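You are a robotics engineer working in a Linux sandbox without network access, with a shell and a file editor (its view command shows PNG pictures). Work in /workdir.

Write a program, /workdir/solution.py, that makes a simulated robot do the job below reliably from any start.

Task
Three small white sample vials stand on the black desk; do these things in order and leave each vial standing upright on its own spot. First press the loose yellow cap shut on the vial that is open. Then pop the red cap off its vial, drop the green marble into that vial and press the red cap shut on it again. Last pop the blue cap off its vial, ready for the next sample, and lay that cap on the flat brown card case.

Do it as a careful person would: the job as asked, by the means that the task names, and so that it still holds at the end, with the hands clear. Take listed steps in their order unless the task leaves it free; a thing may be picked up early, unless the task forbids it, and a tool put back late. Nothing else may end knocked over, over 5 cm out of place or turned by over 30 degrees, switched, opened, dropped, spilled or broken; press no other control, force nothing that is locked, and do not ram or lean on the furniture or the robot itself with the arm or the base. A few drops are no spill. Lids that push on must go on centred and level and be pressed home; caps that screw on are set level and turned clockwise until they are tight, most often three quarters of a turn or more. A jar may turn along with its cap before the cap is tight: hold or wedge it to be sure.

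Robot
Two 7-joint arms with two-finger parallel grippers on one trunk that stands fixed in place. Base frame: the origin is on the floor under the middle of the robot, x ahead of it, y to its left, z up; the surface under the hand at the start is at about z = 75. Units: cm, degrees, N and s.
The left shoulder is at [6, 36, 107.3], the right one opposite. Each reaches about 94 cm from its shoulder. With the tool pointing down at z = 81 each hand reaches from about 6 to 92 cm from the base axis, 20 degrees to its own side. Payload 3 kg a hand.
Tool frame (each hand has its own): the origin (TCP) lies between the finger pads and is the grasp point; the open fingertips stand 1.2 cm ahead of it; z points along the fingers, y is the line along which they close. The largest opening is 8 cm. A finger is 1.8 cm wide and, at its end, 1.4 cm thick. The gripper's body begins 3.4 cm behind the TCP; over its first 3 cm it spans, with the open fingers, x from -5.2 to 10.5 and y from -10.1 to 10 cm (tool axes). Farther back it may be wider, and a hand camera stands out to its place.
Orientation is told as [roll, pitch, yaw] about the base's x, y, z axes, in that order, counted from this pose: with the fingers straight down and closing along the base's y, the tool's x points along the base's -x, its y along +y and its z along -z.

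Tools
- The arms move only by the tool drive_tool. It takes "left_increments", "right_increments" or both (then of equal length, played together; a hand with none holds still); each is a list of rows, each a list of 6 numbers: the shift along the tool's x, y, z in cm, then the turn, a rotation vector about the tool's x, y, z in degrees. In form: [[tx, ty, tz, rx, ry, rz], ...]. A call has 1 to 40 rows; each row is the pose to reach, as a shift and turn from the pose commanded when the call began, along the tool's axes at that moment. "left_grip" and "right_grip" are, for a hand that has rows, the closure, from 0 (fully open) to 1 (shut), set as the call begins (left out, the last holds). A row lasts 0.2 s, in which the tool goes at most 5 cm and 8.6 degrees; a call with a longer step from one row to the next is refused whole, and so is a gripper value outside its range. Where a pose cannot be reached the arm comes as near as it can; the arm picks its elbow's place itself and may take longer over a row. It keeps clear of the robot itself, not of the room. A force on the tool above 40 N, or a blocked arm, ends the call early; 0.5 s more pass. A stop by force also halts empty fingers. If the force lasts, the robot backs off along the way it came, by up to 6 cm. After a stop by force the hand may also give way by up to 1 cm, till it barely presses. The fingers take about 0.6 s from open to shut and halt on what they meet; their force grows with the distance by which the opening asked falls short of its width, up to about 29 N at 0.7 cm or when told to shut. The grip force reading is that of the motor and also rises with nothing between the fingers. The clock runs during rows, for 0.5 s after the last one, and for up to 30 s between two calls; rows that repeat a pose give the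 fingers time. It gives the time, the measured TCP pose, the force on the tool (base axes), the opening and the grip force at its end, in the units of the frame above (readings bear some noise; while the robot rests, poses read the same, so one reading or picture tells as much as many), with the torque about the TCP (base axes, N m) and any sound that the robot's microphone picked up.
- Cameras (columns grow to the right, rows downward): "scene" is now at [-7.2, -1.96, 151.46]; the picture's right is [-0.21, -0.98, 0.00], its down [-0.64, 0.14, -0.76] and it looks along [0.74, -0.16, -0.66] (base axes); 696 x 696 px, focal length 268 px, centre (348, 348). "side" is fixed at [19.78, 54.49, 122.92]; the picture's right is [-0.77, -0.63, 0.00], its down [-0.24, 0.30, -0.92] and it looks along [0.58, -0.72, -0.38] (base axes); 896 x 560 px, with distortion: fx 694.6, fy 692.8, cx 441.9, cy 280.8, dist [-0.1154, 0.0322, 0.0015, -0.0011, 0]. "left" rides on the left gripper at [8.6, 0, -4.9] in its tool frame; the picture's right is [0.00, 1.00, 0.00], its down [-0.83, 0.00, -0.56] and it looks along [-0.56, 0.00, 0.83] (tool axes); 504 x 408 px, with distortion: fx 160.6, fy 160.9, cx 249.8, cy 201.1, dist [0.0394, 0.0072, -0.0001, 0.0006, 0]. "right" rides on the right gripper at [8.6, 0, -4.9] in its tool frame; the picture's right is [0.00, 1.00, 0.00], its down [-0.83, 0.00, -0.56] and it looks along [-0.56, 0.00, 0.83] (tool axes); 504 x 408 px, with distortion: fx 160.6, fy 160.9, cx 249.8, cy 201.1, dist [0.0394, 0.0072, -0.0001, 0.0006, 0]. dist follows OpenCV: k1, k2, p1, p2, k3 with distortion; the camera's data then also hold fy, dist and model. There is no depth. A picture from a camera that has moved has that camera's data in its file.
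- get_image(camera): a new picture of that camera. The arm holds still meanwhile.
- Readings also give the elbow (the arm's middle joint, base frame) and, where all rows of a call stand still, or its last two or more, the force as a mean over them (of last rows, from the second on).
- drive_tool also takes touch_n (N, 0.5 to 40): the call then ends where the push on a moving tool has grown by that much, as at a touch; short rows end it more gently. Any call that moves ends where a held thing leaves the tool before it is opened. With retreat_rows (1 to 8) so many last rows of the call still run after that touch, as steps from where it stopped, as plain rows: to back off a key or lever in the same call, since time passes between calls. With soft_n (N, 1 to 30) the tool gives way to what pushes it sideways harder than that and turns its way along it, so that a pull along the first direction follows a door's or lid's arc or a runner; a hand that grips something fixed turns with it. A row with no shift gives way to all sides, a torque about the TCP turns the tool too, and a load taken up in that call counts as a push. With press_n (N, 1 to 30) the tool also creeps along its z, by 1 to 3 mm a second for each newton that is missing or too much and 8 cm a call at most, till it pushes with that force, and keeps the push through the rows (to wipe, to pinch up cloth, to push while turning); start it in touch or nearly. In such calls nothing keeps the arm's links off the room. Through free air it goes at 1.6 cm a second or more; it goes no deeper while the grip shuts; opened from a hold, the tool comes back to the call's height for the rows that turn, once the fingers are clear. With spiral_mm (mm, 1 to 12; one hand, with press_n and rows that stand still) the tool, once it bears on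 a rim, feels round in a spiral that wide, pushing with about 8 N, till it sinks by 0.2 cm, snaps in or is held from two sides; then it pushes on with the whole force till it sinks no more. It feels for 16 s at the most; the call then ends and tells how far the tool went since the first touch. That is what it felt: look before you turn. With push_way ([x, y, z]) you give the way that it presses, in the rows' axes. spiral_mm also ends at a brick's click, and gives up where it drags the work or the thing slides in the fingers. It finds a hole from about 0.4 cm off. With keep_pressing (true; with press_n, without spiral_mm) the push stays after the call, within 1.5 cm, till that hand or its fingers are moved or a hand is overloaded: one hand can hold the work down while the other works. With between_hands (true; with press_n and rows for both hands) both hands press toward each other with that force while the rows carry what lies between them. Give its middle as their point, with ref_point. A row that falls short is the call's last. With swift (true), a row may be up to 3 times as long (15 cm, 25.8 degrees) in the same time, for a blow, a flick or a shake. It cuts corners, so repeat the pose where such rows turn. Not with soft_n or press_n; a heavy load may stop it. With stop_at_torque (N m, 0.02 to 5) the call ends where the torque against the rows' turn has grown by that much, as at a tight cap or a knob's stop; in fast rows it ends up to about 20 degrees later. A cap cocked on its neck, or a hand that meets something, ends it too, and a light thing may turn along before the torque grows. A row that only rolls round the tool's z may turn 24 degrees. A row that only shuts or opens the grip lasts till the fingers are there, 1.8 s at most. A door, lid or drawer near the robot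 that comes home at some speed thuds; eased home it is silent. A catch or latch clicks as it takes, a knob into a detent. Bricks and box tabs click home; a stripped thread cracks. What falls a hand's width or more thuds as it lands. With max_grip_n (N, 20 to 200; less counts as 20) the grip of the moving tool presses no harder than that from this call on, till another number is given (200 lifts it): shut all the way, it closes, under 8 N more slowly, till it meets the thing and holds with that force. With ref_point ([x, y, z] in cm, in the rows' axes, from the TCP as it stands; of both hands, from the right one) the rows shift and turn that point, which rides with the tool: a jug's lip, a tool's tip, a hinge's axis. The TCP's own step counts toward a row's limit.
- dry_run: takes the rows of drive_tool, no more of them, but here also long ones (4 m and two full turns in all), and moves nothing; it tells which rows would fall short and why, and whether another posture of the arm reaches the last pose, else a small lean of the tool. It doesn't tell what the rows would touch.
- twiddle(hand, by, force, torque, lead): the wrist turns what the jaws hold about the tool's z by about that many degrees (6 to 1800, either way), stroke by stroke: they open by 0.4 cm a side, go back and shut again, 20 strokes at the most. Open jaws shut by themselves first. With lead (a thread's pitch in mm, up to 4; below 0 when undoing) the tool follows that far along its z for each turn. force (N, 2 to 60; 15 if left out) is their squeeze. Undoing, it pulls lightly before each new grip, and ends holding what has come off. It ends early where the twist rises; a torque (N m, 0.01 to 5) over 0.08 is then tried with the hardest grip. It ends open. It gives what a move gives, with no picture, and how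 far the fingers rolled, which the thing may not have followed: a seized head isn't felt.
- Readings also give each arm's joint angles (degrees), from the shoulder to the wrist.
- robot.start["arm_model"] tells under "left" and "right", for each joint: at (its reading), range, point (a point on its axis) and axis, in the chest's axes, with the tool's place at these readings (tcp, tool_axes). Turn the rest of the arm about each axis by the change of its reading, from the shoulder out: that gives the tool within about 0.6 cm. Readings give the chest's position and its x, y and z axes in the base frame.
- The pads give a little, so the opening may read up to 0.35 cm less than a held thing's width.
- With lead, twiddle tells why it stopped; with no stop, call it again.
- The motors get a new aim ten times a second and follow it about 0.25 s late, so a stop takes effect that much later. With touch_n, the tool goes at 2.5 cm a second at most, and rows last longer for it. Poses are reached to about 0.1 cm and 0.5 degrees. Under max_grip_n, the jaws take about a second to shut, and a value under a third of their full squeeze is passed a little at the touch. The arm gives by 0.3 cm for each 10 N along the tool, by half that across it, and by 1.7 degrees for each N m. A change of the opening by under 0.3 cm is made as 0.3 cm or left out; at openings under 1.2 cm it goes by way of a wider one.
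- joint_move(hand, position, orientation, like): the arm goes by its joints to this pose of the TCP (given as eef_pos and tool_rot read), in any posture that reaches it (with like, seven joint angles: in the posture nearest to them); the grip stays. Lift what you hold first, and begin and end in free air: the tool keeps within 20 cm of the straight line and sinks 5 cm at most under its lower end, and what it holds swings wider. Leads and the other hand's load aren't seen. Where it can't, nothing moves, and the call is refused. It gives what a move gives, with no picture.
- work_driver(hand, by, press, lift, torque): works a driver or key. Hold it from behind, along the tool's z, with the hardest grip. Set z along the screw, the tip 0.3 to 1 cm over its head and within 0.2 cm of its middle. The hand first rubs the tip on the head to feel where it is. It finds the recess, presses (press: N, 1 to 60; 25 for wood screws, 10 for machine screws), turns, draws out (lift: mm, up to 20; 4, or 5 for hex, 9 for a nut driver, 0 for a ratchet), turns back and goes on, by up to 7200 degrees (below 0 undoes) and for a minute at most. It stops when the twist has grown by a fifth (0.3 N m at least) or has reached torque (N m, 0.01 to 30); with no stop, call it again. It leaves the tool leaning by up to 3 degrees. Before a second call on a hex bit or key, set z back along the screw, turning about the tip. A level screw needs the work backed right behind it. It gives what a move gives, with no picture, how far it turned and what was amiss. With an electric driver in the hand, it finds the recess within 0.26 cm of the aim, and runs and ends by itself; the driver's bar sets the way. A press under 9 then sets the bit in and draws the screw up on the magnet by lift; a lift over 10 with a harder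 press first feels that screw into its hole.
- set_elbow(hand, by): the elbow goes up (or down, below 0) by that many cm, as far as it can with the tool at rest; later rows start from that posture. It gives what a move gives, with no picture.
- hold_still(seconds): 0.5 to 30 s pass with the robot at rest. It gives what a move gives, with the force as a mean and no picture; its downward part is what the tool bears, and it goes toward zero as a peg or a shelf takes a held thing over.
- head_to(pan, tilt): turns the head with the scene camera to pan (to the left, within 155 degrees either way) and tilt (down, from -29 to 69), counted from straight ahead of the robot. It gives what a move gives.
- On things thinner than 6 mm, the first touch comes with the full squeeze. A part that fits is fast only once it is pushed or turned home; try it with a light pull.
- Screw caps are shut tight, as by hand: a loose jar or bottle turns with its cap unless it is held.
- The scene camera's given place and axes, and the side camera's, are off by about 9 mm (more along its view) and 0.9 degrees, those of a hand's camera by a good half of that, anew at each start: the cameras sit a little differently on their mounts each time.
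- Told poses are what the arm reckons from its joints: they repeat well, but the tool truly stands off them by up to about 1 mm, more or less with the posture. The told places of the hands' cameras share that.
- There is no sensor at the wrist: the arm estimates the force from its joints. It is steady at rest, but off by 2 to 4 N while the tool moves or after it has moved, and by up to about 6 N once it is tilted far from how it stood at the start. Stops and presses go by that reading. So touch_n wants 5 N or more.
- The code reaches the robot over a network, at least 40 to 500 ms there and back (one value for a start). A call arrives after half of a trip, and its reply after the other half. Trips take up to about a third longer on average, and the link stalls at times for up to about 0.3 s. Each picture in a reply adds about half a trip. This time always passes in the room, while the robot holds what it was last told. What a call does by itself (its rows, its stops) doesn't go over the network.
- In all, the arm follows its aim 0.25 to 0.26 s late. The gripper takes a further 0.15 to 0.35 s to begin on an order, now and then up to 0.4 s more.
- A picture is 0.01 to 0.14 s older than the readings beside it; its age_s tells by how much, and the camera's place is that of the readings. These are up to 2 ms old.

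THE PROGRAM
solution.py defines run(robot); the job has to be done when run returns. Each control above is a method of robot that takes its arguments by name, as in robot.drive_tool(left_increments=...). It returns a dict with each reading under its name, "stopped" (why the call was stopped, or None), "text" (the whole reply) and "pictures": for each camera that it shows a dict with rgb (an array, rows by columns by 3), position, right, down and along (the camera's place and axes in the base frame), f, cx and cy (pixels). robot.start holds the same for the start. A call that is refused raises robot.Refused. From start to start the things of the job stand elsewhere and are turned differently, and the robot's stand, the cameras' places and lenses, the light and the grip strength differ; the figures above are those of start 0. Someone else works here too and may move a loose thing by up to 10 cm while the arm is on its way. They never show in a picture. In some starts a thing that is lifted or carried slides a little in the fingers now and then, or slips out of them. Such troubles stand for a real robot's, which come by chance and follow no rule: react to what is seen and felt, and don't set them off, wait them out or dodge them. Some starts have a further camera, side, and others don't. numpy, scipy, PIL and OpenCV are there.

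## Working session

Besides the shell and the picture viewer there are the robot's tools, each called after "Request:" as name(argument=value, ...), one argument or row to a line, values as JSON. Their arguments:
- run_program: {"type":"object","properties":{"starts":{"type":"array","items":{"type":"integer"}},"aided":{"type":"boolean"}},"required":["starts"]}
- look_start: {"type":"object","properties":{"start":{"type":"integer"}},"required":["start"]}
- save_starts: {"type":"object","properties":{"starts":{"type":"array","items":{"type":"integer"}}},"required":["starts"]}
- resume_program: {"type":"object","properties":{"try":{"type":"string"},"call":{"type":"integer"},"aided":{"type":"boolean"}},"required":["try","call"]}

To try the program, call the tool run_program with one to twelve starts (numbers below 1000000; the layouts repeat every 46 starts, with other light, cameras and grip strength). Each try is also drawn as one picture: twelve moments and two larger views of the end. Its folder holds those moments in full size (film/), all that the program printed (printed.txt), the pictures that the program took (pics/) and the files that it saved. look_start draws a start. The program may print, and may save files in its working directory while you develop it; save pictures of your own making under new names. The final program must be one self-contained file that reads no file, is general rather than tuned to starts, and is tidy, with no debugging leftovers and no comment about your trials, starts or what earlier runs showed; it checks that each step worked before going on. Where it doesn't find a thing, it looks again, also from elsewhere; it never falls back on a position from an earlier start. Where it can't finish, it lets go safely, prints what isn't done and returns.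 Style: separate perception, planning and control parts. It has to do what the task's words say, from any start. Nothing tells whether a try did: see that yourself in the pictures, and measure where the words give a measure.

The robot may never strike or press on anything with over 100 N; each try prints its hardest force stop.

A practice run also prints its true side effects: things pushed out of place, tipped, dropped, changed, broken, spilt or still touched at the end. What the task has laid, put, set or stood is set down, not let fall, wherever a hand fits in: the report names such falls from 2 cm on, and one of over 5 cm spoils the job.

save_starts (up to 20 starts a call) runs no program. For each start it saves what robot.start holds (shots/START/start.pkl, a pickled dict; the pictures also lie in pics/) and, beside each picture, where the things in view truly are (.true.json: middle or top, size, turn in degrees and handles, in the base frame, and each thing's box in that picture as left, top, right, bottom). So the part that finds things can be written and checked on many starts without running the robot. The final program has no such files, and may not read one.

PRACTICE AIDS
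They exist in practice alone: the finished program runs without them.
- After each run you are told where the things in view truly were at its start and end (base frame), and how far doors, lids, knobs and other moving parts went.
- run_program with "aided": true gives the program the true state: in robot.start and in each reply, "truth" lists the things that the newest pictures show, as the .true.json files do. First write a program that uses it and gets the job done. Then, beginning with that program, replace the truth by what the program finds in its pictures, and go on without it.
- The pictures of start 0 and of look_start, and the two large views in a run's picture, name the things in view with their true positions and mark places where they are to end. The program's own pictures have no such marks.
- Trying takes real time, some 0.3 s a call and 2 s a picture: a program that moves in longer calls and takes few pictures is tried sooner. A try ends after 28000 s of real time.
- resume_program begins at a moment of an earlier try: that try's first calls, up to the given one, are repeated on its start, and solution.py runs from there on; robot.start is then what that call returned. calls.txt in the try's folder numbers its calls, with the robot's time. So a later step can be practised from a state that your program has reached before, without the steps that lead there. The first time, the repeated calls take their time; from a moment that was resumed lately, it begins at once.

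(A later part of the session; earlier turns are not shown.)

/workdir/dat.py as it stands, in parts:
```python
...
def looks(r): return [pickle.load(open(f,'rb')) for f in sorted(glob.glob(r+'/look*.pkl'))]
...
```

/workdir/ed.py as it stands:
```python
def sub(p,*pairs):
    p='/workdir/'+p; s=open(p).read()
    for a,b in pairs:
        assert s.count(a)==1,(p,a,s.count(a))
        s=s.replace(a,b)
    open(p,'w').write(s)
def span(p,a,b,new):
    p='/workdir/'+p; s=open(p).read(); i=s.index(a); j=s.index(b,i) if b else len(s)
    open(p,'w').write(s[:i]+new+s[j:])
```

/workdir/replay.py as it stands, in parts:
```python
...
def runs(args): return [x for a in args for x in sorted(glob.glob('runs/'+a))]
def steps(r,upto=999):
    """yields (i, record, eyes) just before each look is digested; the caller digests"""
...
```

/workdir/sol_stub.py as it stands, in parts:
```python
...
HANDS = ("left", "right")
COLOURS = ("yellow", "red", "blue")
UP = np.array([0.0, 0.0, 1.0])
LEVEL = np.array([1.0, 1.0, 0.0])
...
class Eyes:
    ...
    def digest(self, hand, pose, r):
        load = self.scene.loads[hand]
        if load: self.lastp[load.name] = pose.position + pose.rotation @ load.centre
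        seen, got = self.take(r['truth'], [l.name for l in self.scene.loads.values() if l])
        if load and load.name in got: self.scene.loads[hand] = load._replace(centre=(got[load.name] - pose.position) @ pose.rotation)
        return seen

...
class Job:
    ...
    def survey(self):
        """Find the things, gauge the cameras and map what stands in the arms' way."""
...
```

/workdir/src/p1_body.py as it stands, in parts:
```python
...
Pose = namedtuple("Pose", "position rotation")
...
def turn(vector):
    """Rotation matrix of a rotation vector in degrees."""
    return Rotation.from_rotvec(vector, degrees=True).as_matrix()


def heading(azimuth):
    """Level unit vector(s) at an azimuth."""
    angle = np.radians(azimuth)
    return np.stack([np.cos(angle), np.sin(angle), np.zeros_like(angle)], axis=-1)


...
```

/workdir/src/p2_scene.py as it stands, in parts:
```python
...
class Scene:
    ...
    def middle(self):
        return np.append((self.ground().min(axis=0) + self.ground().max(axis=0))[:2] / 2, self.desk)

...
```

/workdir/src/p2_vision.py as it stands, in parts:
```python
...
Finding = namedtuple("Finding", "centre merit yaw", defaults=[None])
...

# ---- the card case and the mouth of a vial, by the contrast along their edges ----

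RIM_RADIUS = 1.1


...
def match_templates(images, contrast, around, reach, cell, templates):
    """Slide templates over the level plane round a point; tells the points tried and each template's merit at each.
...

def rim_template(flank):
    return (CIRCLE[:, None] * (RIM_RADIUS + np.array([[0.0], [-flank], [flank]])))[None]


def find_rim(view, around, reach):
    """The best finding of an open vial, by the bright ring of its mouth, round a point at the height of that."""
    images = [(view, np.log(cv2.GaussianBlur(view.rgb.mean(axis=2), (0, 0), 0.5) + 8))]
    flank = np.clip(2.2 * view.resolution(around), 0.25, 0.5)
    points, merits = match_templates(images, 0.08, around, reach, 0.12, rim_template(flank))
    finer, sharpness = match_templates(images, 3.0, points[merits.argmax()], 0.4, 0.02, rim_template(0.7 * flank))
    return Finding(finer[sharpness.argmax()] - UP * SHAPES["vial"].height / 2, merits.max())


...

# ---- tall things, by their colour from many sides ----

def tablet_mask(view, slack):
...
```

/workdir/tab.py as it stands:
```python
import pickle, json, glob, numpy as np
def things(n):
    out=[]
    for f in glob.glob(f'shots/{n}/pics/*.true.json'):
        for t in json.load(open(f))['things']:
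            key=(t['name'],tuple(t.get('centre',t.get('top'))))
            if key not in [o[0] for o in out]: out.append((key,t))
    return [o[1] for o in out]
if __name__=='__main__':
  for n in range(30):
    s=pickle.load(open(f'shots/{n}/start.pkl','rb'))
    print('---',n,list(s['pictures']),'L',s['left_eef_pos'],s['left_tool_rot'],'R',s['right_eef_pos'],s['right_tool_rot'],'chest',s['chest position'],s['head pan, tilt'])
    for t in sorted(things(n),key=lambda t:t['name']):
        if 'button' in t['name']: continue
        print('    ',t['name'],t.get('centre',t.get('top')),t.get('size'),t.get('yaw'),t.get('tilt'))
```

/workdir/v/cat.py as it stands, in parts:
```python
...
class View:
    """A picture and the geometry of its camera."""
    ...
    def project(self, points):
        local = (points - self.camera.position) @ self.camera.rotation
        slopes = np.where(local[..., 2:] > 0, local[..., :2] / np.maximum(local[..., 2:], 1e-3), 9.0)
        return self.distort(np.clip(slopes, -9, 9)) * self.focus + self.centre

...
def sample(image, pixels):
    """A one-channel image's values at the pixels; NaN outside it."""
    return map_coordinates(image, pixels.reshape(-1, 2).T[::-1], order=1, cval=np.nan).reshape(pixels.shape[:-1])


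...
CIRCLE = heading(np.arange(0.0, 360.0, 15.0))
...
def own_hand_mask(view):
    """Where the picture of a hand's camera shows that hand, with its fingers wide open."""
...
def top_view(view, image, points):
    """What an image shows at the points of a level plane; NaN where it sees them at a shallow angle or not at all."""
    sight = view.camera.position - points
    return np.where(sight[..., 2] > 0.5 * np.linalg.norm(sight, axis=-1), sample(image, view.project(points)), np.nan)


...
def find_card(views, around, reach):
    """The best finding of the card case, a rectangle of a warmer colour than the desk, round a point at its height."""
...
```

View /workdir/runs/018_start6/film.png

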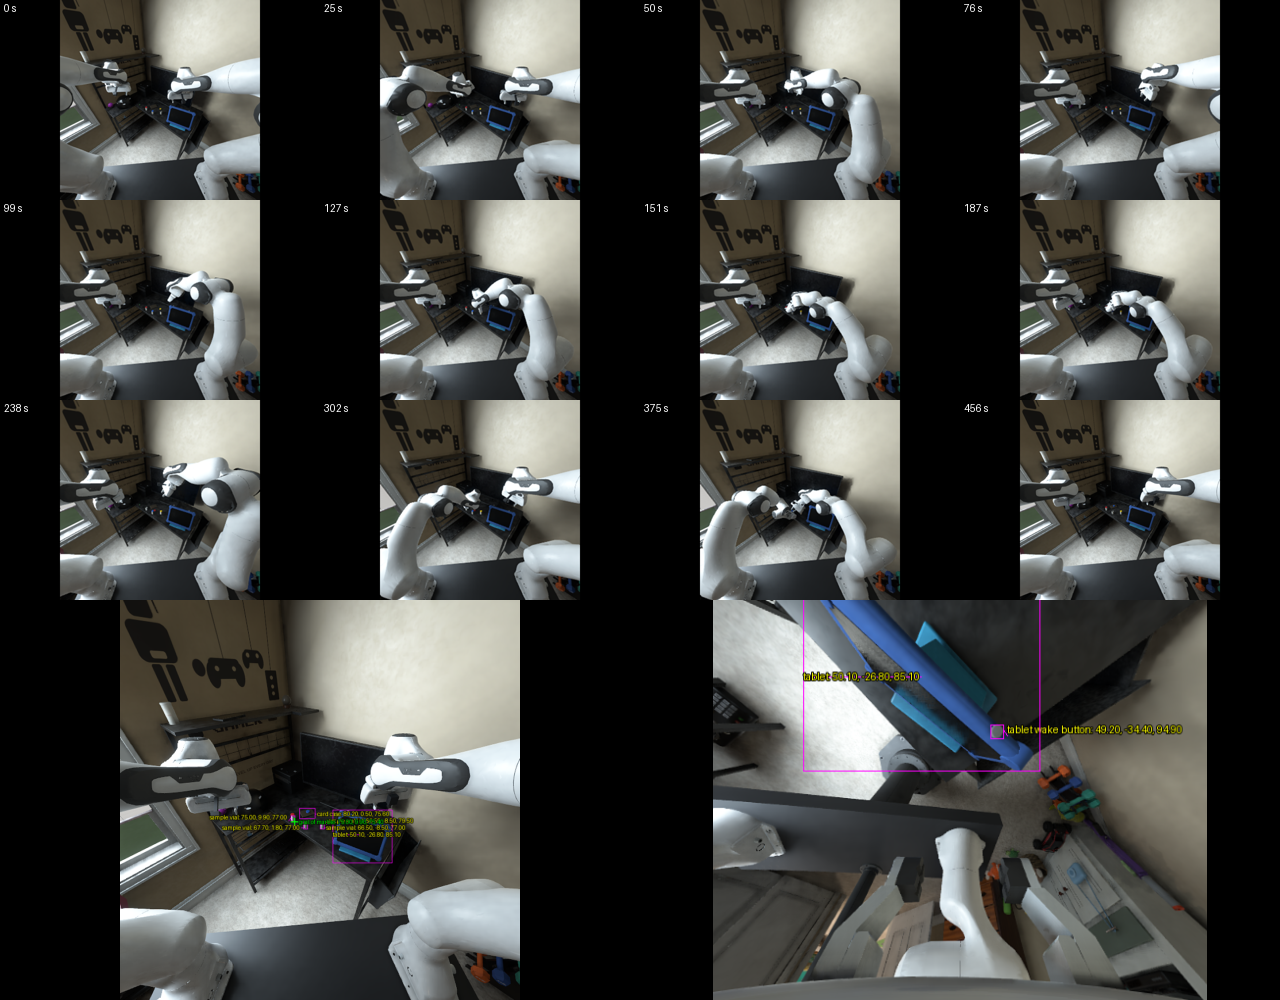

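```bash
cd /workdir && grep -n "def env" -A22 srch.py; python - <<'E'
from tab import things
for t in things(0):
    if t['name'] in ('monitor','skate helmet','tablet','monitor power button'): print({k:t[k] for k in t if k!='box'})
E
cat lk.py; cat sheet.py
```

```text
51:def env(off):
52-    o=np.array([*off,0]); w=np.array([.515,.857,0]); n=np.array([.857,-.515,0]); u=np.array([.7071,.7071,0]); v=np.array([.7071,-.7071,0]); z=np.array([0,0,1.])
53-    t=np.radians(22); up=z*np.cos(t)+n*np.sin(t)
54-    tab=[(np.array([50.1,-26.8,85.3])+o-0.5*n,np.array([13.4,1.6,10.3]),np.column_stack([w,np.cross(up,w),up])),(np.array([50.1,-26.8,79])+o,np.array([8,7,4]),np.column_stack([w,-n,z]))]
55-    big=tab+[(np.array([89.4,40,81.7])+o,np.array([10,11.5,6.8]),np.column_stack([u,-v,z])),(np.array([88.7,-21.6,103])+o,np.array([33,2,19]),Rz(43))]
56-    desk=[(50*u+(41.2+30)*v+o+z*73,np.array([70,30,2]),np.column_stack([u,-v,z])),(u*(80+25)+20*v+o+z*73,np.array([25,30,2]),np.column_stack([u,-v,z]))]
57-    return big,desk
58-if __name__=='__main__':
59-  cands=[(az,al,top) for az in range(-180,180,10) for top in(0,1) for al in (0,10,20,28,35,42,50,58,65,72,80)]
60-  Rs=np.array([lean(*c) for c in cands]); al=np.radians([c[1] for c in cands]); az=np.radians([c[0] for c in cands]); D=np.c_[np.cos(az),np.sin(az),0*az]
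61-  for off in ((0,0),(3.5,-3.5),(-3.5,-10.6),(-3.5,3.5),(-7.1,0)):
62-    o=np.array([*off,0]); V={'red':np.array([75,9.9,75])+o,'blue':np.array([67.5,1.8,75])+o,'yel':np.array([66.5,-8.5,75])+o}
63-    big,desk=env(off)
64-    for name in('red','blue'):
65-        others=[(V[k]+[0,0,2.45],np.array([1.2,1.2,2.45]),np.eye(3)) for k in V if k!=name]
66-        opts={}
67-        for h,sg in(('left',-1),('right',1)):
68-            for role in('hold','cap'):
69-                if role=='hold': p=V[name]+[0,0,2.4]+0.5*D*np.sin(al)[:,None]
70-                else: p=V[name]+np.outer(4.05+1.2*np.cos(al)+0.9*np.sin(al),[0,0,1])+D*(0.6*np.sin(al)*(al>0.1))[:,None]
71-                Q,e=bik(K[h],p,Rs); S,r,ext=armsph(K[h],Q,sg)
72-                HPs=np.einsum('nij,mj->nmi',Rs,HP)+p[:,None]
73-                cb=np.minimum((sdf(big,S)-r).min(1),sdf(big,HPs).min(1))
{'name': 'tablet', 'centre': [50.1, -26.8, 85.1], 'size': [26.8, 14.0, 20.2], 'yaw': -121.0, 'tilt': 0, 'foot_top_z': [75.0, 95.2]}
{'name': 'monitor', 'centre': [88.7, -21.6, 98.2], 'size': [66.0, 17.0, 46.5], 'yaw': -137.0, 'tilt': 0, 'foot_top_z': [75.0, 121.5]}
{'name': 'skate helmet', 'centre': [89.4, 40.0, 81.7], 'size': [21.2, 24.4, 13.5], 'yaw': -135.0, 'tilt': 0, 'foot_top_z': [75.0, 88.5]}
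{'name': 'monitor power button', 'centre': [78.0, -23.4, 76.5], 'handles': [[78.0, -23.4, 76.7]], 'moves': 'slides', 'axis': [0.0, 0.0, -1.0], 'now': -0.0, 'shut_open': [0.0, 0.3]}
import pickle,sys,numpy as np,cv2
# lk.py out cols scale gamma run:idx ...
out,cols,scale,gamma=sys.argv[1],int(sys.argv[2]),float(sys.argv[3]),float(sys.argv[4])
ims=[]
import glob
for a in sys.argv[5:]:
    r,ii=a.split(':')
    r=glob.glob(f'runs/{r}')[0]
    L=[]
    for p in ii.split(','):
        L+= list(range(int(p.split('-')[0]),int(p.split('-')[1])+1)) if '-' in p else [int(p)]
    for i in L:
        d=pickle.load(open(f'{r}/look{i:03d}.pkl','rb'))
        im=(255*(d['picture']['rgb']/255.)**gamma).astype(np.uint8)
        im=cv2.resize(im,None,fx=scale,fy=scale,interpolation=cv2.INTER_AREA if scale<1 else cv2.INTER_CUBIC)
        cv2.putText(im,f'{r[5:]} {i} {d["hand"][0]}',(3,12),0,.42,(255,255,0),1)
        ims.append(im)
while len(ims)%cols: ims.append(ims[0]*0)
cv2.imwrite(out,np.vstack([np.hstack(ims[i:i+cols]) for i in range(0,len(ims),cols)])[...,::-1])
import sys, cv2, numpy as np, glob, os
# sheet.py out cols scale files... (hand pics cropped if CROP=x0,y0,x1,y1)
out,cols,s=sys.argv[1],int(sys.argv[2]),float(sys.argv[3]); ims=[]
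for f in sys.argv[4:]:
    im=cv2.imread(f)
    if os.environ.get('CROP'): x0,y0,x1,y1=map(int,os.environ['CROP'].split(',')); im=im[y0:y1,x0:x1]
    im=cv2.resize(im,None,fx=s,fy=s,interpolation=cv2.INTER_CUBIC if s>1 else cv2.INTER_AREA)
    g=float(os.environ.get('GAMMA',1)); im=(255*(im/255.)**g).astype(np.uint8)
    if ims: im=cv2.resize(im,ims[0].shape[1::-1])
    cv2.putText(im,os.path.basename(f)[:-4],(3,14),0,.5,(0,255,255)); ims.append(im)
while len(ims)%cols: ims.append(ims[0]*0)
cv2.imwrite(out,np.vstack([np.hstack(ims[i:i+cols]) for i in range(0,len(ims),cols)]))
```

```bash
cd /workdir && python lk.py v/a.png 3 1 0.5 018_start6:8 018_start6:9 018_start6:10 018_start6:11 018_start6:12 018_start6:13 018_start6:0 018_start6:3 018_start6:7
```

```text
(no output)
```

View /workdir/v/a.png

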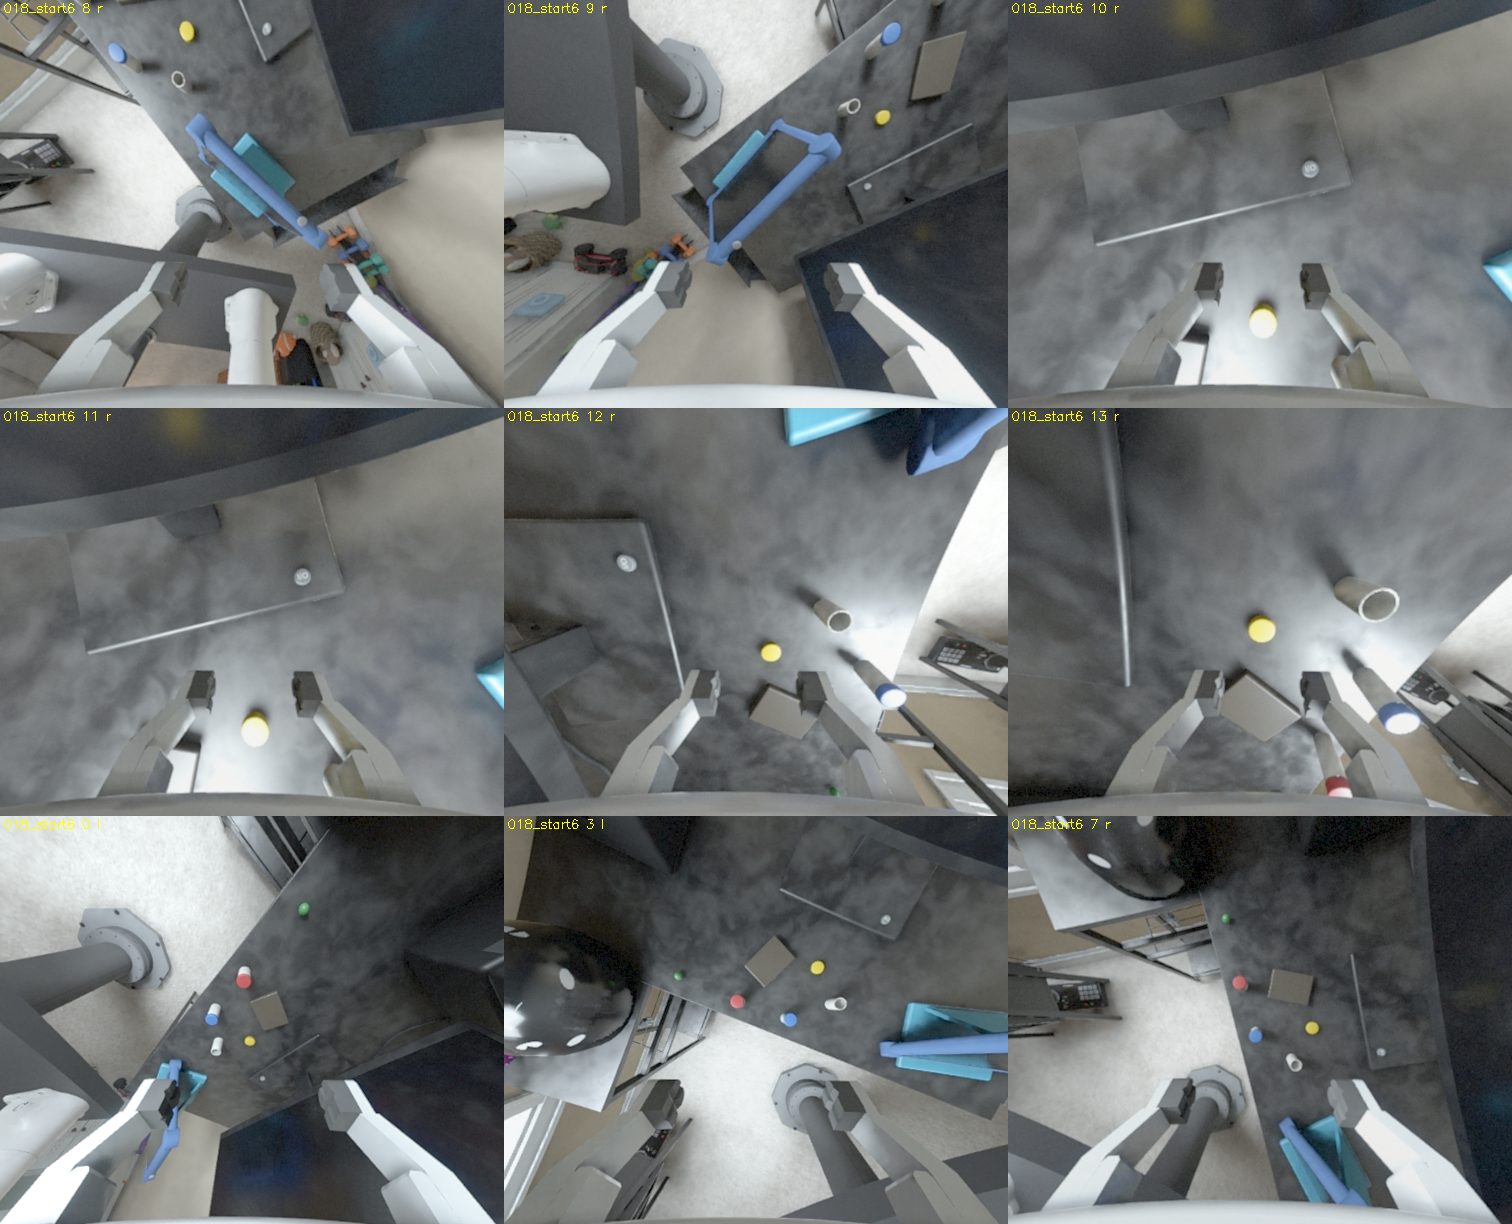

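```bash
cd /workdir && CROP=200,130,560,400 GAMMA=0.5 python sheet.py v/b.png 3 1.3 shots/{0,6,13,19,22,27}/pics/*scene.png; ls shots/0/pics
```

```text
000_left.json
000_left.png
000_left.true.json
000_right.json
000_right.png
000_right.true.json
000_scene.json
000_scene.png
000_scene.true.json
000_side.json
000_side.png
000_side.true.json
```

View /workdir/v/b.png

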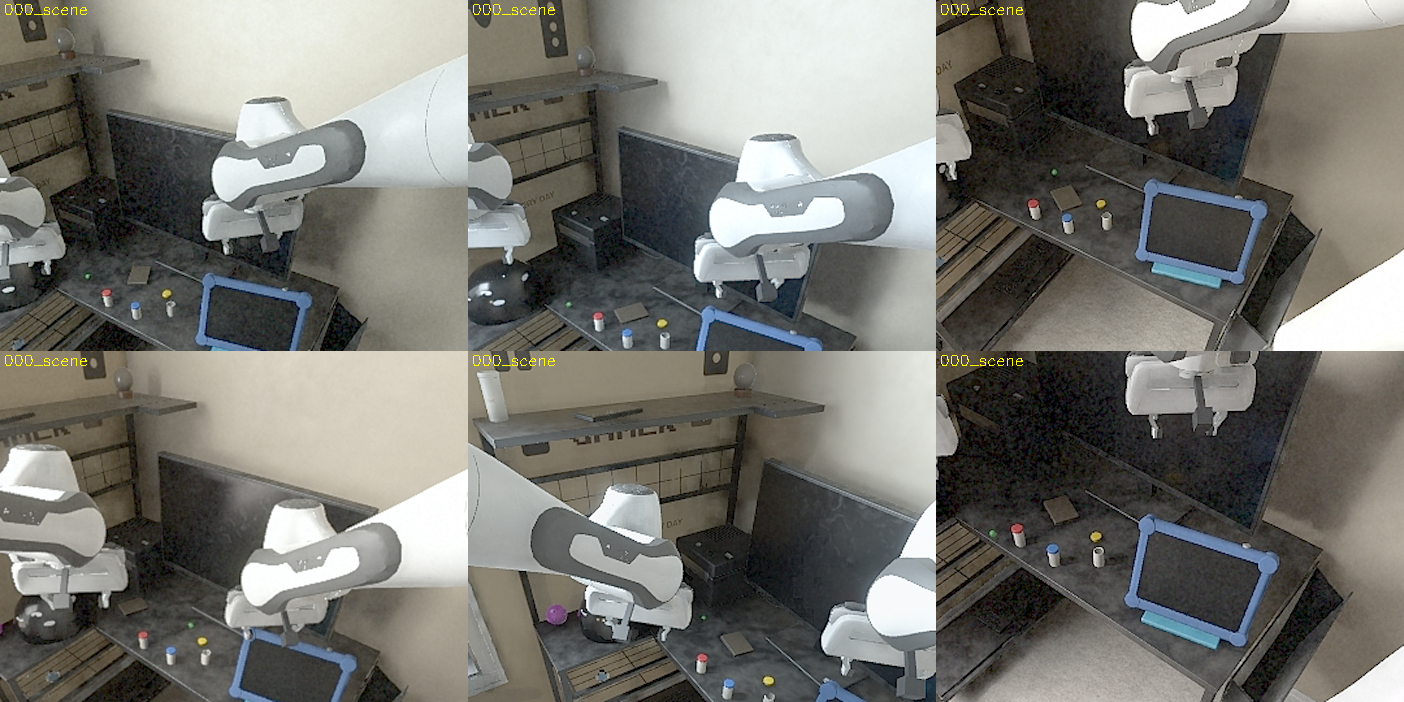

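```bash
cd /workdir && cat > mon.py <<'E'
from replay import *
def surveyed(r):
    f=r+'/survey.pkl'
    if not os.path.exists(f):
        for i,d,e in steps(r):
            if e.scene.homes: break
            e.digest(d['hand'],Pose(*d['pose']),d['picture'])
        tab=[t for d in looks(r)[:10] for t in d['truth'] if t['name']=='tablet'][0]['centre']
        pickle.dump((e.album,e.mounts,e.scene.middle(),np.r_[np.array(tab[:2])-[50.1,-26.8],0],dict(e.scene.places)),open(f,'wb'))
    al,m,mid,o,pl=pickle.load(open(f,'rb'))
    return [View(s,p,m[s]) for s,p in al],mid,o,pl
def draw(v,c,yaw,half,z0,z1,col,im):
    t=np.linspace(-1,1,60); w=heading(np.array(yaw*1.))
    P=np.vstack([c*LEVEL+np.outer(t*half,w)+z*UP for z in(z0,z1)]+[c*LEVEL+s*half*w+np.outer((z0+z1)/2+t*(z1-z0)/2,UP) for s in(-1,1)])
    for p in v.project(P):
        if np.abs(p).max()<2000: cv2.circle(im,tuple(int(x) for x in p),1,col,-1)
if __name__=='__main__':
    ims=[]
    for r in runs(sys.argv[1:]):
        V,mid,o,_=surveyed(r)
        for v in V[2:]:
            im=np.ascontiguousarray((255*(v.rgb/255)**.5).astype(np.uint8))
            draw(v,np.array([88.7,-21.6,0])+o,43,33,84,121.5,(255,0,0),im)
            if v.source=='scene': im=im[100:508,150:654]
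            ims.append(im)
    while len(ims)%4: ims.append(ims[0]*0)
    cv2.imwrite('v/a.png',cv2.resize(np.vstack([np.hstack(ims[i:i+4]) for i in range(0,len(ims),4)]),None,fx=.8,fy=.8,interpolation=cv2.INTER_AREA)[...,::-1])
E
python mon.py 017_start0; cat dat.py
```

```text
import pickle,glob,json,numpy as np,cv2
RUNS=sorted(glob.glob('runs/011_start0')+glob.glob('runs/012_start*'))
def looks(r): return [pickle.load(open(f,'rb')) for f in sorted(glob.glob(r+'/look*.pkl'))]
def startnum(r): return int(r.split('start')[-1])
def start(n): return pickle.load(open(f'shots/{n}/start.pkl','rb'))
def proj(p,X):
    R=np.array([p['right'],p['down'],p['along']]); c=(np.atleast_2d(X)-p['position'])@R.T
    K=np.array([[p['f'],0,p['cx']],[0,p.get('fy',p['f']),p['cy']],[0,0,1]])
    return cv2.projectPoints(c,np.zeros(3),np.zeros(3),K,np.array(p.get('dist',[0]*5),float))[0][:,0],c[:,2]
```

View /workdir/v/a.png

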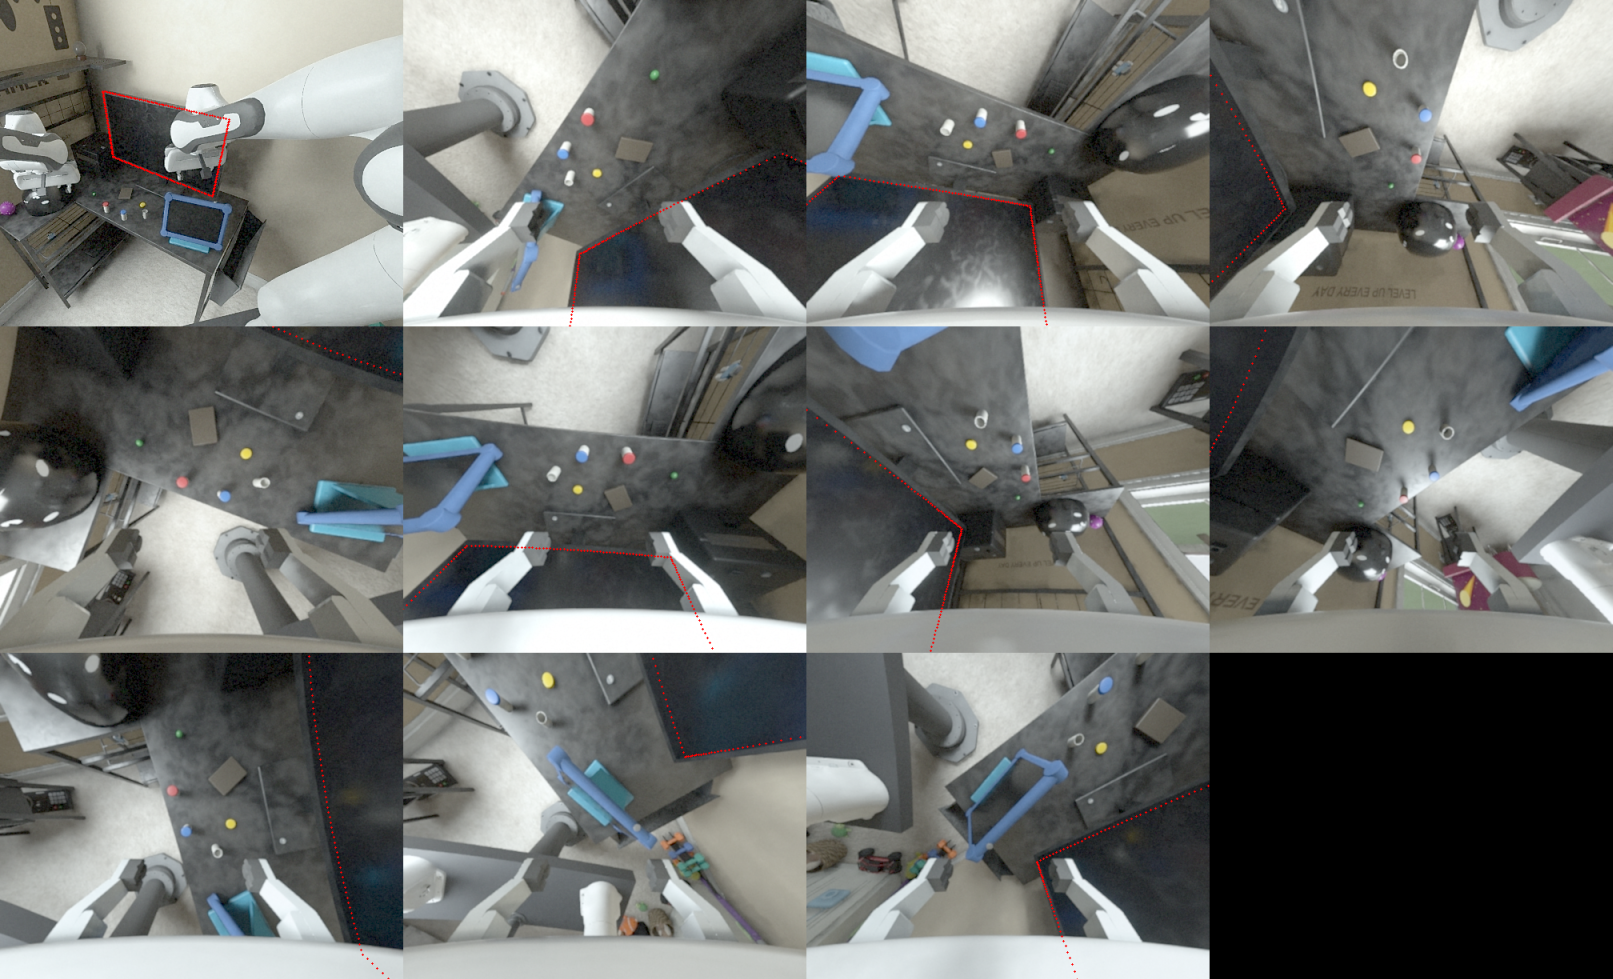

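```bash
cd /workdir && cat > mon2.py <<'E'
from mon import *
RS=runs(['013*','014*','015_start2[2-9]','017_start[035]','018_start[124]'])
def feats(v):
    s=cv2.GaussianBlur(v.rgb,(0,0),1.5); L=np.log(s.mean(2)+6); W=(s[...,0]-s[...,2])/(s.mean(2)+8); m=own_hand_mask(v)
    return [np.where(m,np.nan,x).astype(np.float32) for x in (L,W)]
def one(r):
    V,mid,o,_=surveyed(r); V=[v for v in V if v.source in HANDS]; F=[feats(v) for v in V]
    c=np.array([88.7,-21.6,0])+o; w=heading(np.array(43.)); n=heading(np.array(133.)); ds=np.arange(-6,8.01,.25); out=[]
    for z in (81,82,83,84,85,86,87):
        P=c+z*UP+np.linspace(-28,28,29)[:,None,None]*w+ds[:,None]*n
        T=np.array([[top_view(v,f,P) for f in fs] for v,fs in zip(V,F)])
        out.append([np.nanmean(np.tanh((T[:,k,:,4:]-T[:,k,:,:-4])/s),axis=(0,1)) for k,s in enumerate((.2,.08))])
    return np.array(out)
if __name__=='__main__':
    import multiprocessing as mp
    A=np.array(mp.Pool(2).map(one,RS)); np.save('v/A.npy',A); ds=np.arange(-6,8.01,.25)[2:-2]
    for k in (0,1):
        for j,z in enumerate((81,82,83,84,85,86,87)):
            m=A[:,j,k].mean(0); print('LW'[k],z,'peak',ds[m.argmax()],m.max().round(2),'sd of peak',ds[A[:,j,k].argmax(1)].std().round(2),'min',A[:,j,k].max(1).min().round(2), m[::4].round(2))
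E
time python mon2.py 2>&1 | grep -v Warn
```

```text
L 81 peak -1.75 0.43 sd of peak 0.36 min 0.35 [-0.12  0.02  0.11  0.3   0.4   0.23  0.23  0.12  0.11  0.09  0.05  0.02  0.01  0.02]
L 82 peak -0.75 0.54 sd of peak 0.37 min 0.46 [-0.17 -0.15 -0.05  0.1   0.37  0.48  0.23  0.16  0.1   0.1   0.07  0.05  0.02  0.02]
L 83 peak 0.0 0.68 sd of peak 0.23 min 0.48 [-0.14 -0.16 -0.17 -0.11  0.06  0.46  0.61  0.22  0.06  0.09  0.1   0.07  0.05  0.04]
L 84 peak 1.25 0.84 sd of peak 0.19 min 0.64 [-0.14 -0.14 -0.17 -0.17 -0.14 -0.01  0.52  0.8   0.17 -0.01  0.07  0.09  0.07  0.05]
L 85 peak 2.25 0.95 sd of peak 0.15 min 0.75 [-0.1  -0.14 -0.14 -0.17 -0.17 -0.16 -0.05  0.56  0.91  0.14 -0.03  0.03  0.08  0.07]
L 86 peak 3.25 0.94 sd of peak 0.14 min 0.75 [-0.09 -0.11 -0.14 -0.15 -0.17 -0.18 -0.16 -0.07  0.63  0.87  0.17 -0.03  0.01  0.06]
L 87 peak 4.0 0.82 sd of peak 0.24 min 0.67 [-0.11 -0.08 -0.13 -0.14 -0.15 -0.17 -0.19 -0.17 -0.03  0.61  0.75  0.22  0.02  0.01]
W 81 peak 0.0 0.49 sd of peak 0.22 min 0.43 [ 0.04  0.01  0.04  0.13  0.29  0.44  0.4   0.07 -0.05 -0.04 -0.06 -0.08 -0.08 -0.09]
W 82 peak 1.0 0.6 sd of peak 0.14 min 0.52 [ 0.04  0.03  0.02  0.03  0.11  0.27  0.53  0.45 -0.02 -0.06 -0.05 -0.07 -0.08 -0.09]
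W 83 peak 2.0 0.67 sd of peak 0.13 min 0.57 [ 0.09  0.04  0.04  0.03  0.04  0.11  0.26  0.57  0.48 -0.04 -0.07 -0.07 -0.07 -0.08]
W 84 peak 3.0 0.65 sd of peak 0.14 min 0.57 [ 0.13  0.09  0.05  0.03  0.04  0.04  0.13  0.3   0.59  0.39 -0.02 -0.08 -0.08 -0.08]
W 85 peak 3.75 0.58 sd of peak 0.44 min 0.48 [ 0.13  0.15  0.1   0.04  0.02  0.03  0.05  0.16  0.33  0.56  0.31  0.02 -0.07 -0.09]
W 86 peak 4.75 0.45 sd of peak 0.65 min 0.41 [ 0.1   0.12  0.17  0.11  0.04  0.03  0.02  0.06  0.23  0.37  0.45  0.24  0.05 -0.05]
W 87 peak 4.25 0.41 sd of peak 0.72 min 0.32 [0.03 0.09 0.12 0.17 0.13 0.03 0.02 0.04 0.07 0.28 0.39 0.39 0.17 0.05]
real	1m9.227s
user	2m10.260s
sys	0m5.710s
```

```bash
cd /workdir && python - <<'E'
from ed import *
sub('src/p2_vision.py',
('''# ---- the card case and the mouth of a vial, by the contrast along their edges ----

RIM_RADIUS = 1.1
''','''# ---- the card case, the mouth of a vial and the monitor, by the contrast along their edges ----

RIM_RADIUS = 1.1
MONITOR_SIZE = np.array([6.0, 66.0, 46.5])
SCREEN_RISE = 10.5    # from the desk to the lower edge of the monitor's screen
'''),
('''def rim_template(flank):''','''def brightness(view, blur):
    return np.log(cv2.GaussianBlur(view.rgb.mean(axis=2), (0, 0), blur) + 8)


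def rim_template(flank):'''),
('''    images = [(view, np.log(cv2.GaussianBlur(view.rgb.mean(axis=2), (0, 0), 0.5) + 8))]
''','''    images = [(view, brightness(view, 0.5))]
'''),
('''# ---- tall things, by their colour from many sides ----
''','''def screen_templates(yaws, half_length, flank):
    probes = np.array([[(across * flank, along * half_length, 0) for across in (1, -1, -2)]
                       for along in np.linspace(-1, 1, 15)])
    return np.array([probes @ turn([0, 0, yaw]).T for yaw in yaws])


def find_screen(views, around, reach):
    """The best finding of the lower edge of a dark screen that faces a point at its height; yaw is the way it faces."""
    images = [(view, np.where(own_hand_mask(view), np.nan, brightness(view, 1.5))) for view in views]
    yaws = np.arange(0.0, 360.0, 4.0)
    points, merits = match_templates(images, 0.2, around, reach, 0.7, screen_templates(yaws, 20, 1.2))
    merits[heading(yaws) @ (around - points).T < 10] = 0
    template, index = np.unravel_index(merits.argmax(), merits.shape)
    yaws = yaws[template] + np.arange(-4.0, 4.1, 0.8)
    points, merits = match_templates(images, 0.2, points[index], 16, 0.25,
                                     screen_templates(yaws, MONITOR_SIZE[1] / 2 - 2, 0.5))
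    weights = softmax(merits / 0.01)
    return Finding(weights.sum(axis=0) @ points, merits.max(), weights.sum(axis=1) @ yaws)


# ---- the tablet, by its colour from many sides ----
'''))
E
cat > mon3.py <<'E'
from mon import *
RS=runs(['013*','014*','015_start2[2-9]','017_start[035]','018_start[124]'])
def one(r):
    V,mid,o,_=surveyed(r); V=[v for v in V if v.source in HANDS][:10]; t=time.process_time()
    f=find_screen(V,mid+UP*SCREEN_RISE,40); d=f.centre-np.array([88.7,-21.6,0])-o
    return '%s merit %.2f yaw %.1f normal %.2f along %.1f cpu %.1f'%(r[5:],f.merit,f.yaw,d@heading(np.array(133.)),d@heading(np.array(43.)),time.process_time()-t)
if __name__=='__main__':
    import multiprocessing as mp
    print('\n'.join(mp.Pool(2).map(one,RS)))
E
time python mon3.py
```

```text
013_start6 merit 0.38 yaw 214.8 normal 29.94 along 23.3 cpu 0.7
013_start7 merit 0.58 yaw 132.6 normal 2.71 along -2.2 cpu 0.7
013_start8 merit 0.59 yaw 133.1 normal 2.84 along -2.1 cpu 0.7
013_start9 merit 0.54 yaw 132.8 normal 2.74 along 1.1 cpu 0.7
014_start10 merit 0.63 yaw 132.6 normal 2.81 along -1.2 cpu 0.7
014_start11 merit 0.32 yaw 215.4 normal 30.75 along 22.2 cpu 0.7
014_start12 merit 0.60 yaw 132.7 normal 2.63 along 2.3 cpu 0.7
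014_start13 merit 0.63 yaw 132.8 normal 2.65 along -0.6 cpu 0.7
014_start14 merit 0.55 yaw 133.3 normal 2.87 along -1.6 cpu 0.7
014_start15 merit 0.48 yaw 133.2 normal 2.72 along -3.2 cpu 0.7
014_start16 merit 0.62 yaw 133.1 normal 2.68 along -1.8 cpu 0.7
014_start17 merit 0.60 yaw 133.0 normal 2.80 along -2.1 cpu 0.7
014_start18 merit 0.63 yaw 132.7 normal 2.66 along 2.8 cpu 0.7
014_start19 merit 0.60 yaw 132.7 normal 2.80 along 4.4 cpu 0.7
014_start20 merit 0.31 yaw 210.9 normal 30.03 along 20.3 cpu 0.7
014_start21 merit 0.59 yaw 133.1 normal 2.72 along -0.1 cpu 0.7
015_start22 merit 0.69 yaw 132.8 normal 2.72 along 1.4 cpu 0.7
015_start23 merit 0.44 yaw 133.2 normal 2.79 along -4.1 cpu 0.7
015_start24 merit 0.45 yaw 133.0 normal 2.80 along 1.0 cpu 0.7
015_start25 merit 0.56 yaw 133.5 normal 2.81 along -3.7 cpu 0.7
015_start26 merit 0.48 yaw 133.3 normal 2.76 along -4.4 cpu 0.7
015_start27 merit 0.43 yaw 133.0 normal 2.86 along -5.0 cpu 0.7
015_start28 merit 0.47 yaw 133.6 normal 2.66 along -0.6 cpu 0.7
015_start29 merit 0.60 yaw 132.9 normal 2.64 along -0.8 cpu 0.7
017_start0 merit 0.58 yaw 132.9 normal 2.72 along -0.1 cpu 0.7
017_start3 merit 0.71 yaw 132.4 normal 2.72 along 0.3 cpu 0.7
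017_start5 merit 0.29 yaw 133.3 normal 2.73 along -3.1 cpu 0.7
018_start1 merit 0.44 yaw 133.1 normal 2.82 along -4.7 cpu 0.7
018_start2 merit 0.33 yaw 214.6 normal 28.02 along 22.5 cpu 0.7
018_start4 merit 0.42 yaw 133.0 normal 2.97 along -4.8 cpu 0.7
real	0m11.695s
user	0m20.663s
sys	0m0.515s
```

```bash
cd /workdir && cat > gi.py <<'E'
from replay import *
RS=runs(['013*','014*','015*','017*','018*'])
def one(r):
    rows=[]; cards=[]; true={}
    import __main__
    mounts=pickle.load(open(r+'/survey.pkl','rb'))[1] if os.path.exists(r+'/survey.pkl') else None
    if mounts is None:
        import mon; mon.surveyed(r); mounts=pickle.load(open(r+'/survey.pkl','rb'))[1]
    for i,d in enumerate(looks(r)):
        true.update(d['got']); v=View(d['hand'],d['picture'],mounts[d['hand']])
        sm=cv2.GaussianBlur(v.rgb,(0,0),1.0); R_,G,B=sm.transpose(2,0,1); m=sm.mean(2)+8
        for c in COLOURS:
            n=c+' vial'
            if c in d['shut'] or n not in d['seen'] or 'marble' not in true or (d['load'] and d['load'][0]=='marble'): continue
            mouth=d['est'][n]+2*UP; px=v.project(mouth+np.multiply.outer([.25,.5,.75,RIM_RADIUS],CIRCLE)); o=[]
            *ins,rim=sample((G-(R_+B)/2)/m,px); o.append(np.percentile(ins,88)-np.median(rim))
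            *i1,r1=sample((G-R_)/m,px); *i2,r2=sample((G-B)/m,px); o.append(np.percentile(np.minimum(i1-np.median(r1),i2-np.median(r2)),88))
            rows.append((r[5:],i,c,np.linalg.norm((true['marble']-mouth)[:2])<1,*o))
        if d.get('mapped') and 'card' in true and i%3==0:
            rng=np.random.default_rng(i); f=find_card([v],true['card']+UP*.6+heading(rng.uniform(0,360,1))[0]*7,11)
            cards.append((r[5:],i,f.merit,np.linalg.norm((f.centre-true['card'])[:2])))
    return rows,cards
if __name__=='__main__':
    import multiprocessing as mp
    X=mp.Pool(2).map(one,RS); rows=[x for a,b in X for x in a]; cards=[x for a,b in X for x in b]; pickle.dump((rows,cards),open('v/gi.pkl','wb'))
    for k in (4,5):
        neg=sorted([x for x in rows if not x[3] and np.isfinite(x[k])],key=lambda x:-x[k]); pos=np.sort([x[k] for x in rows if x[3]])
        print(len(neg),[(x[0],x[1],x[2],round(float(x[k]),2)) for x in neg[:8]]); print(len(pos),np.percentile(pos,[0,5,10,20,30,50,70,90]))
    C=np.array([c[2:] for c in cards])
    for lo,hi in ((0,.3),(.3,.4),(.4,.5),(.5,.6),(.6,.66),(.66,.75),(.75,.85),(.85,1.01)):
        s=C[(C[:,0]>=lo)&(C[:,0]<hi),1]; print(lo,len(s),'within 1:',(s<1).sum(),'within 2:',(s<2).sum())
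E
time python gi.py
```

```text
898 [('018_start4', 14, 'yellow', 0.33), ('015_start12', 45, 'blue', 0.06), ('014_start17', 2, 'yellow', 0.05), ('015_start13', 7, 'yellow', 0.05), ('013_start8', 12, 'yellow', 0.05), ('014_start18', 90, 'blue', 0.05), ('014_start18', 85, 'blue', 0.05), ('015_start22', 6, 'yellow', 0.05)]
199 [nan nan nan nan nan nan nan nan]
898 [('018_start1', 2, 'yellow', 0.03), ('015_start22', 3, 'yellow', 0.03), ('018_start8', 10, 'yellow', 0.03), ('013_start8', 10, 'yellow', 0.03), ('013_start6', 3, 'yellow', 0.03), ('014_start15', 5, 'yellow', 0.03), ('018_start6', 3, 'yellow', 0.02), ('018_start6', 6, 'yellow', 0.02)]
199 [nan nan nan nan nan nan nan nan]
0 100 within 1: 2 within 2: 2
0.3 98 within 1: 5 within 2: 18
0.4 88 within 1: 12 within 2: 25
0.5 66 within 1: 11 within 2: 19
0.6 37 within 1: 10 within 2: 23
0.66 71 within 1: 23 within 2: 49
0.75 50 within 1: 33 within 2: 43
0.85 120 within 1: 114 within 2: 120
real	1m5.056s
user	1m57.448s
sys	0m3.523s
```

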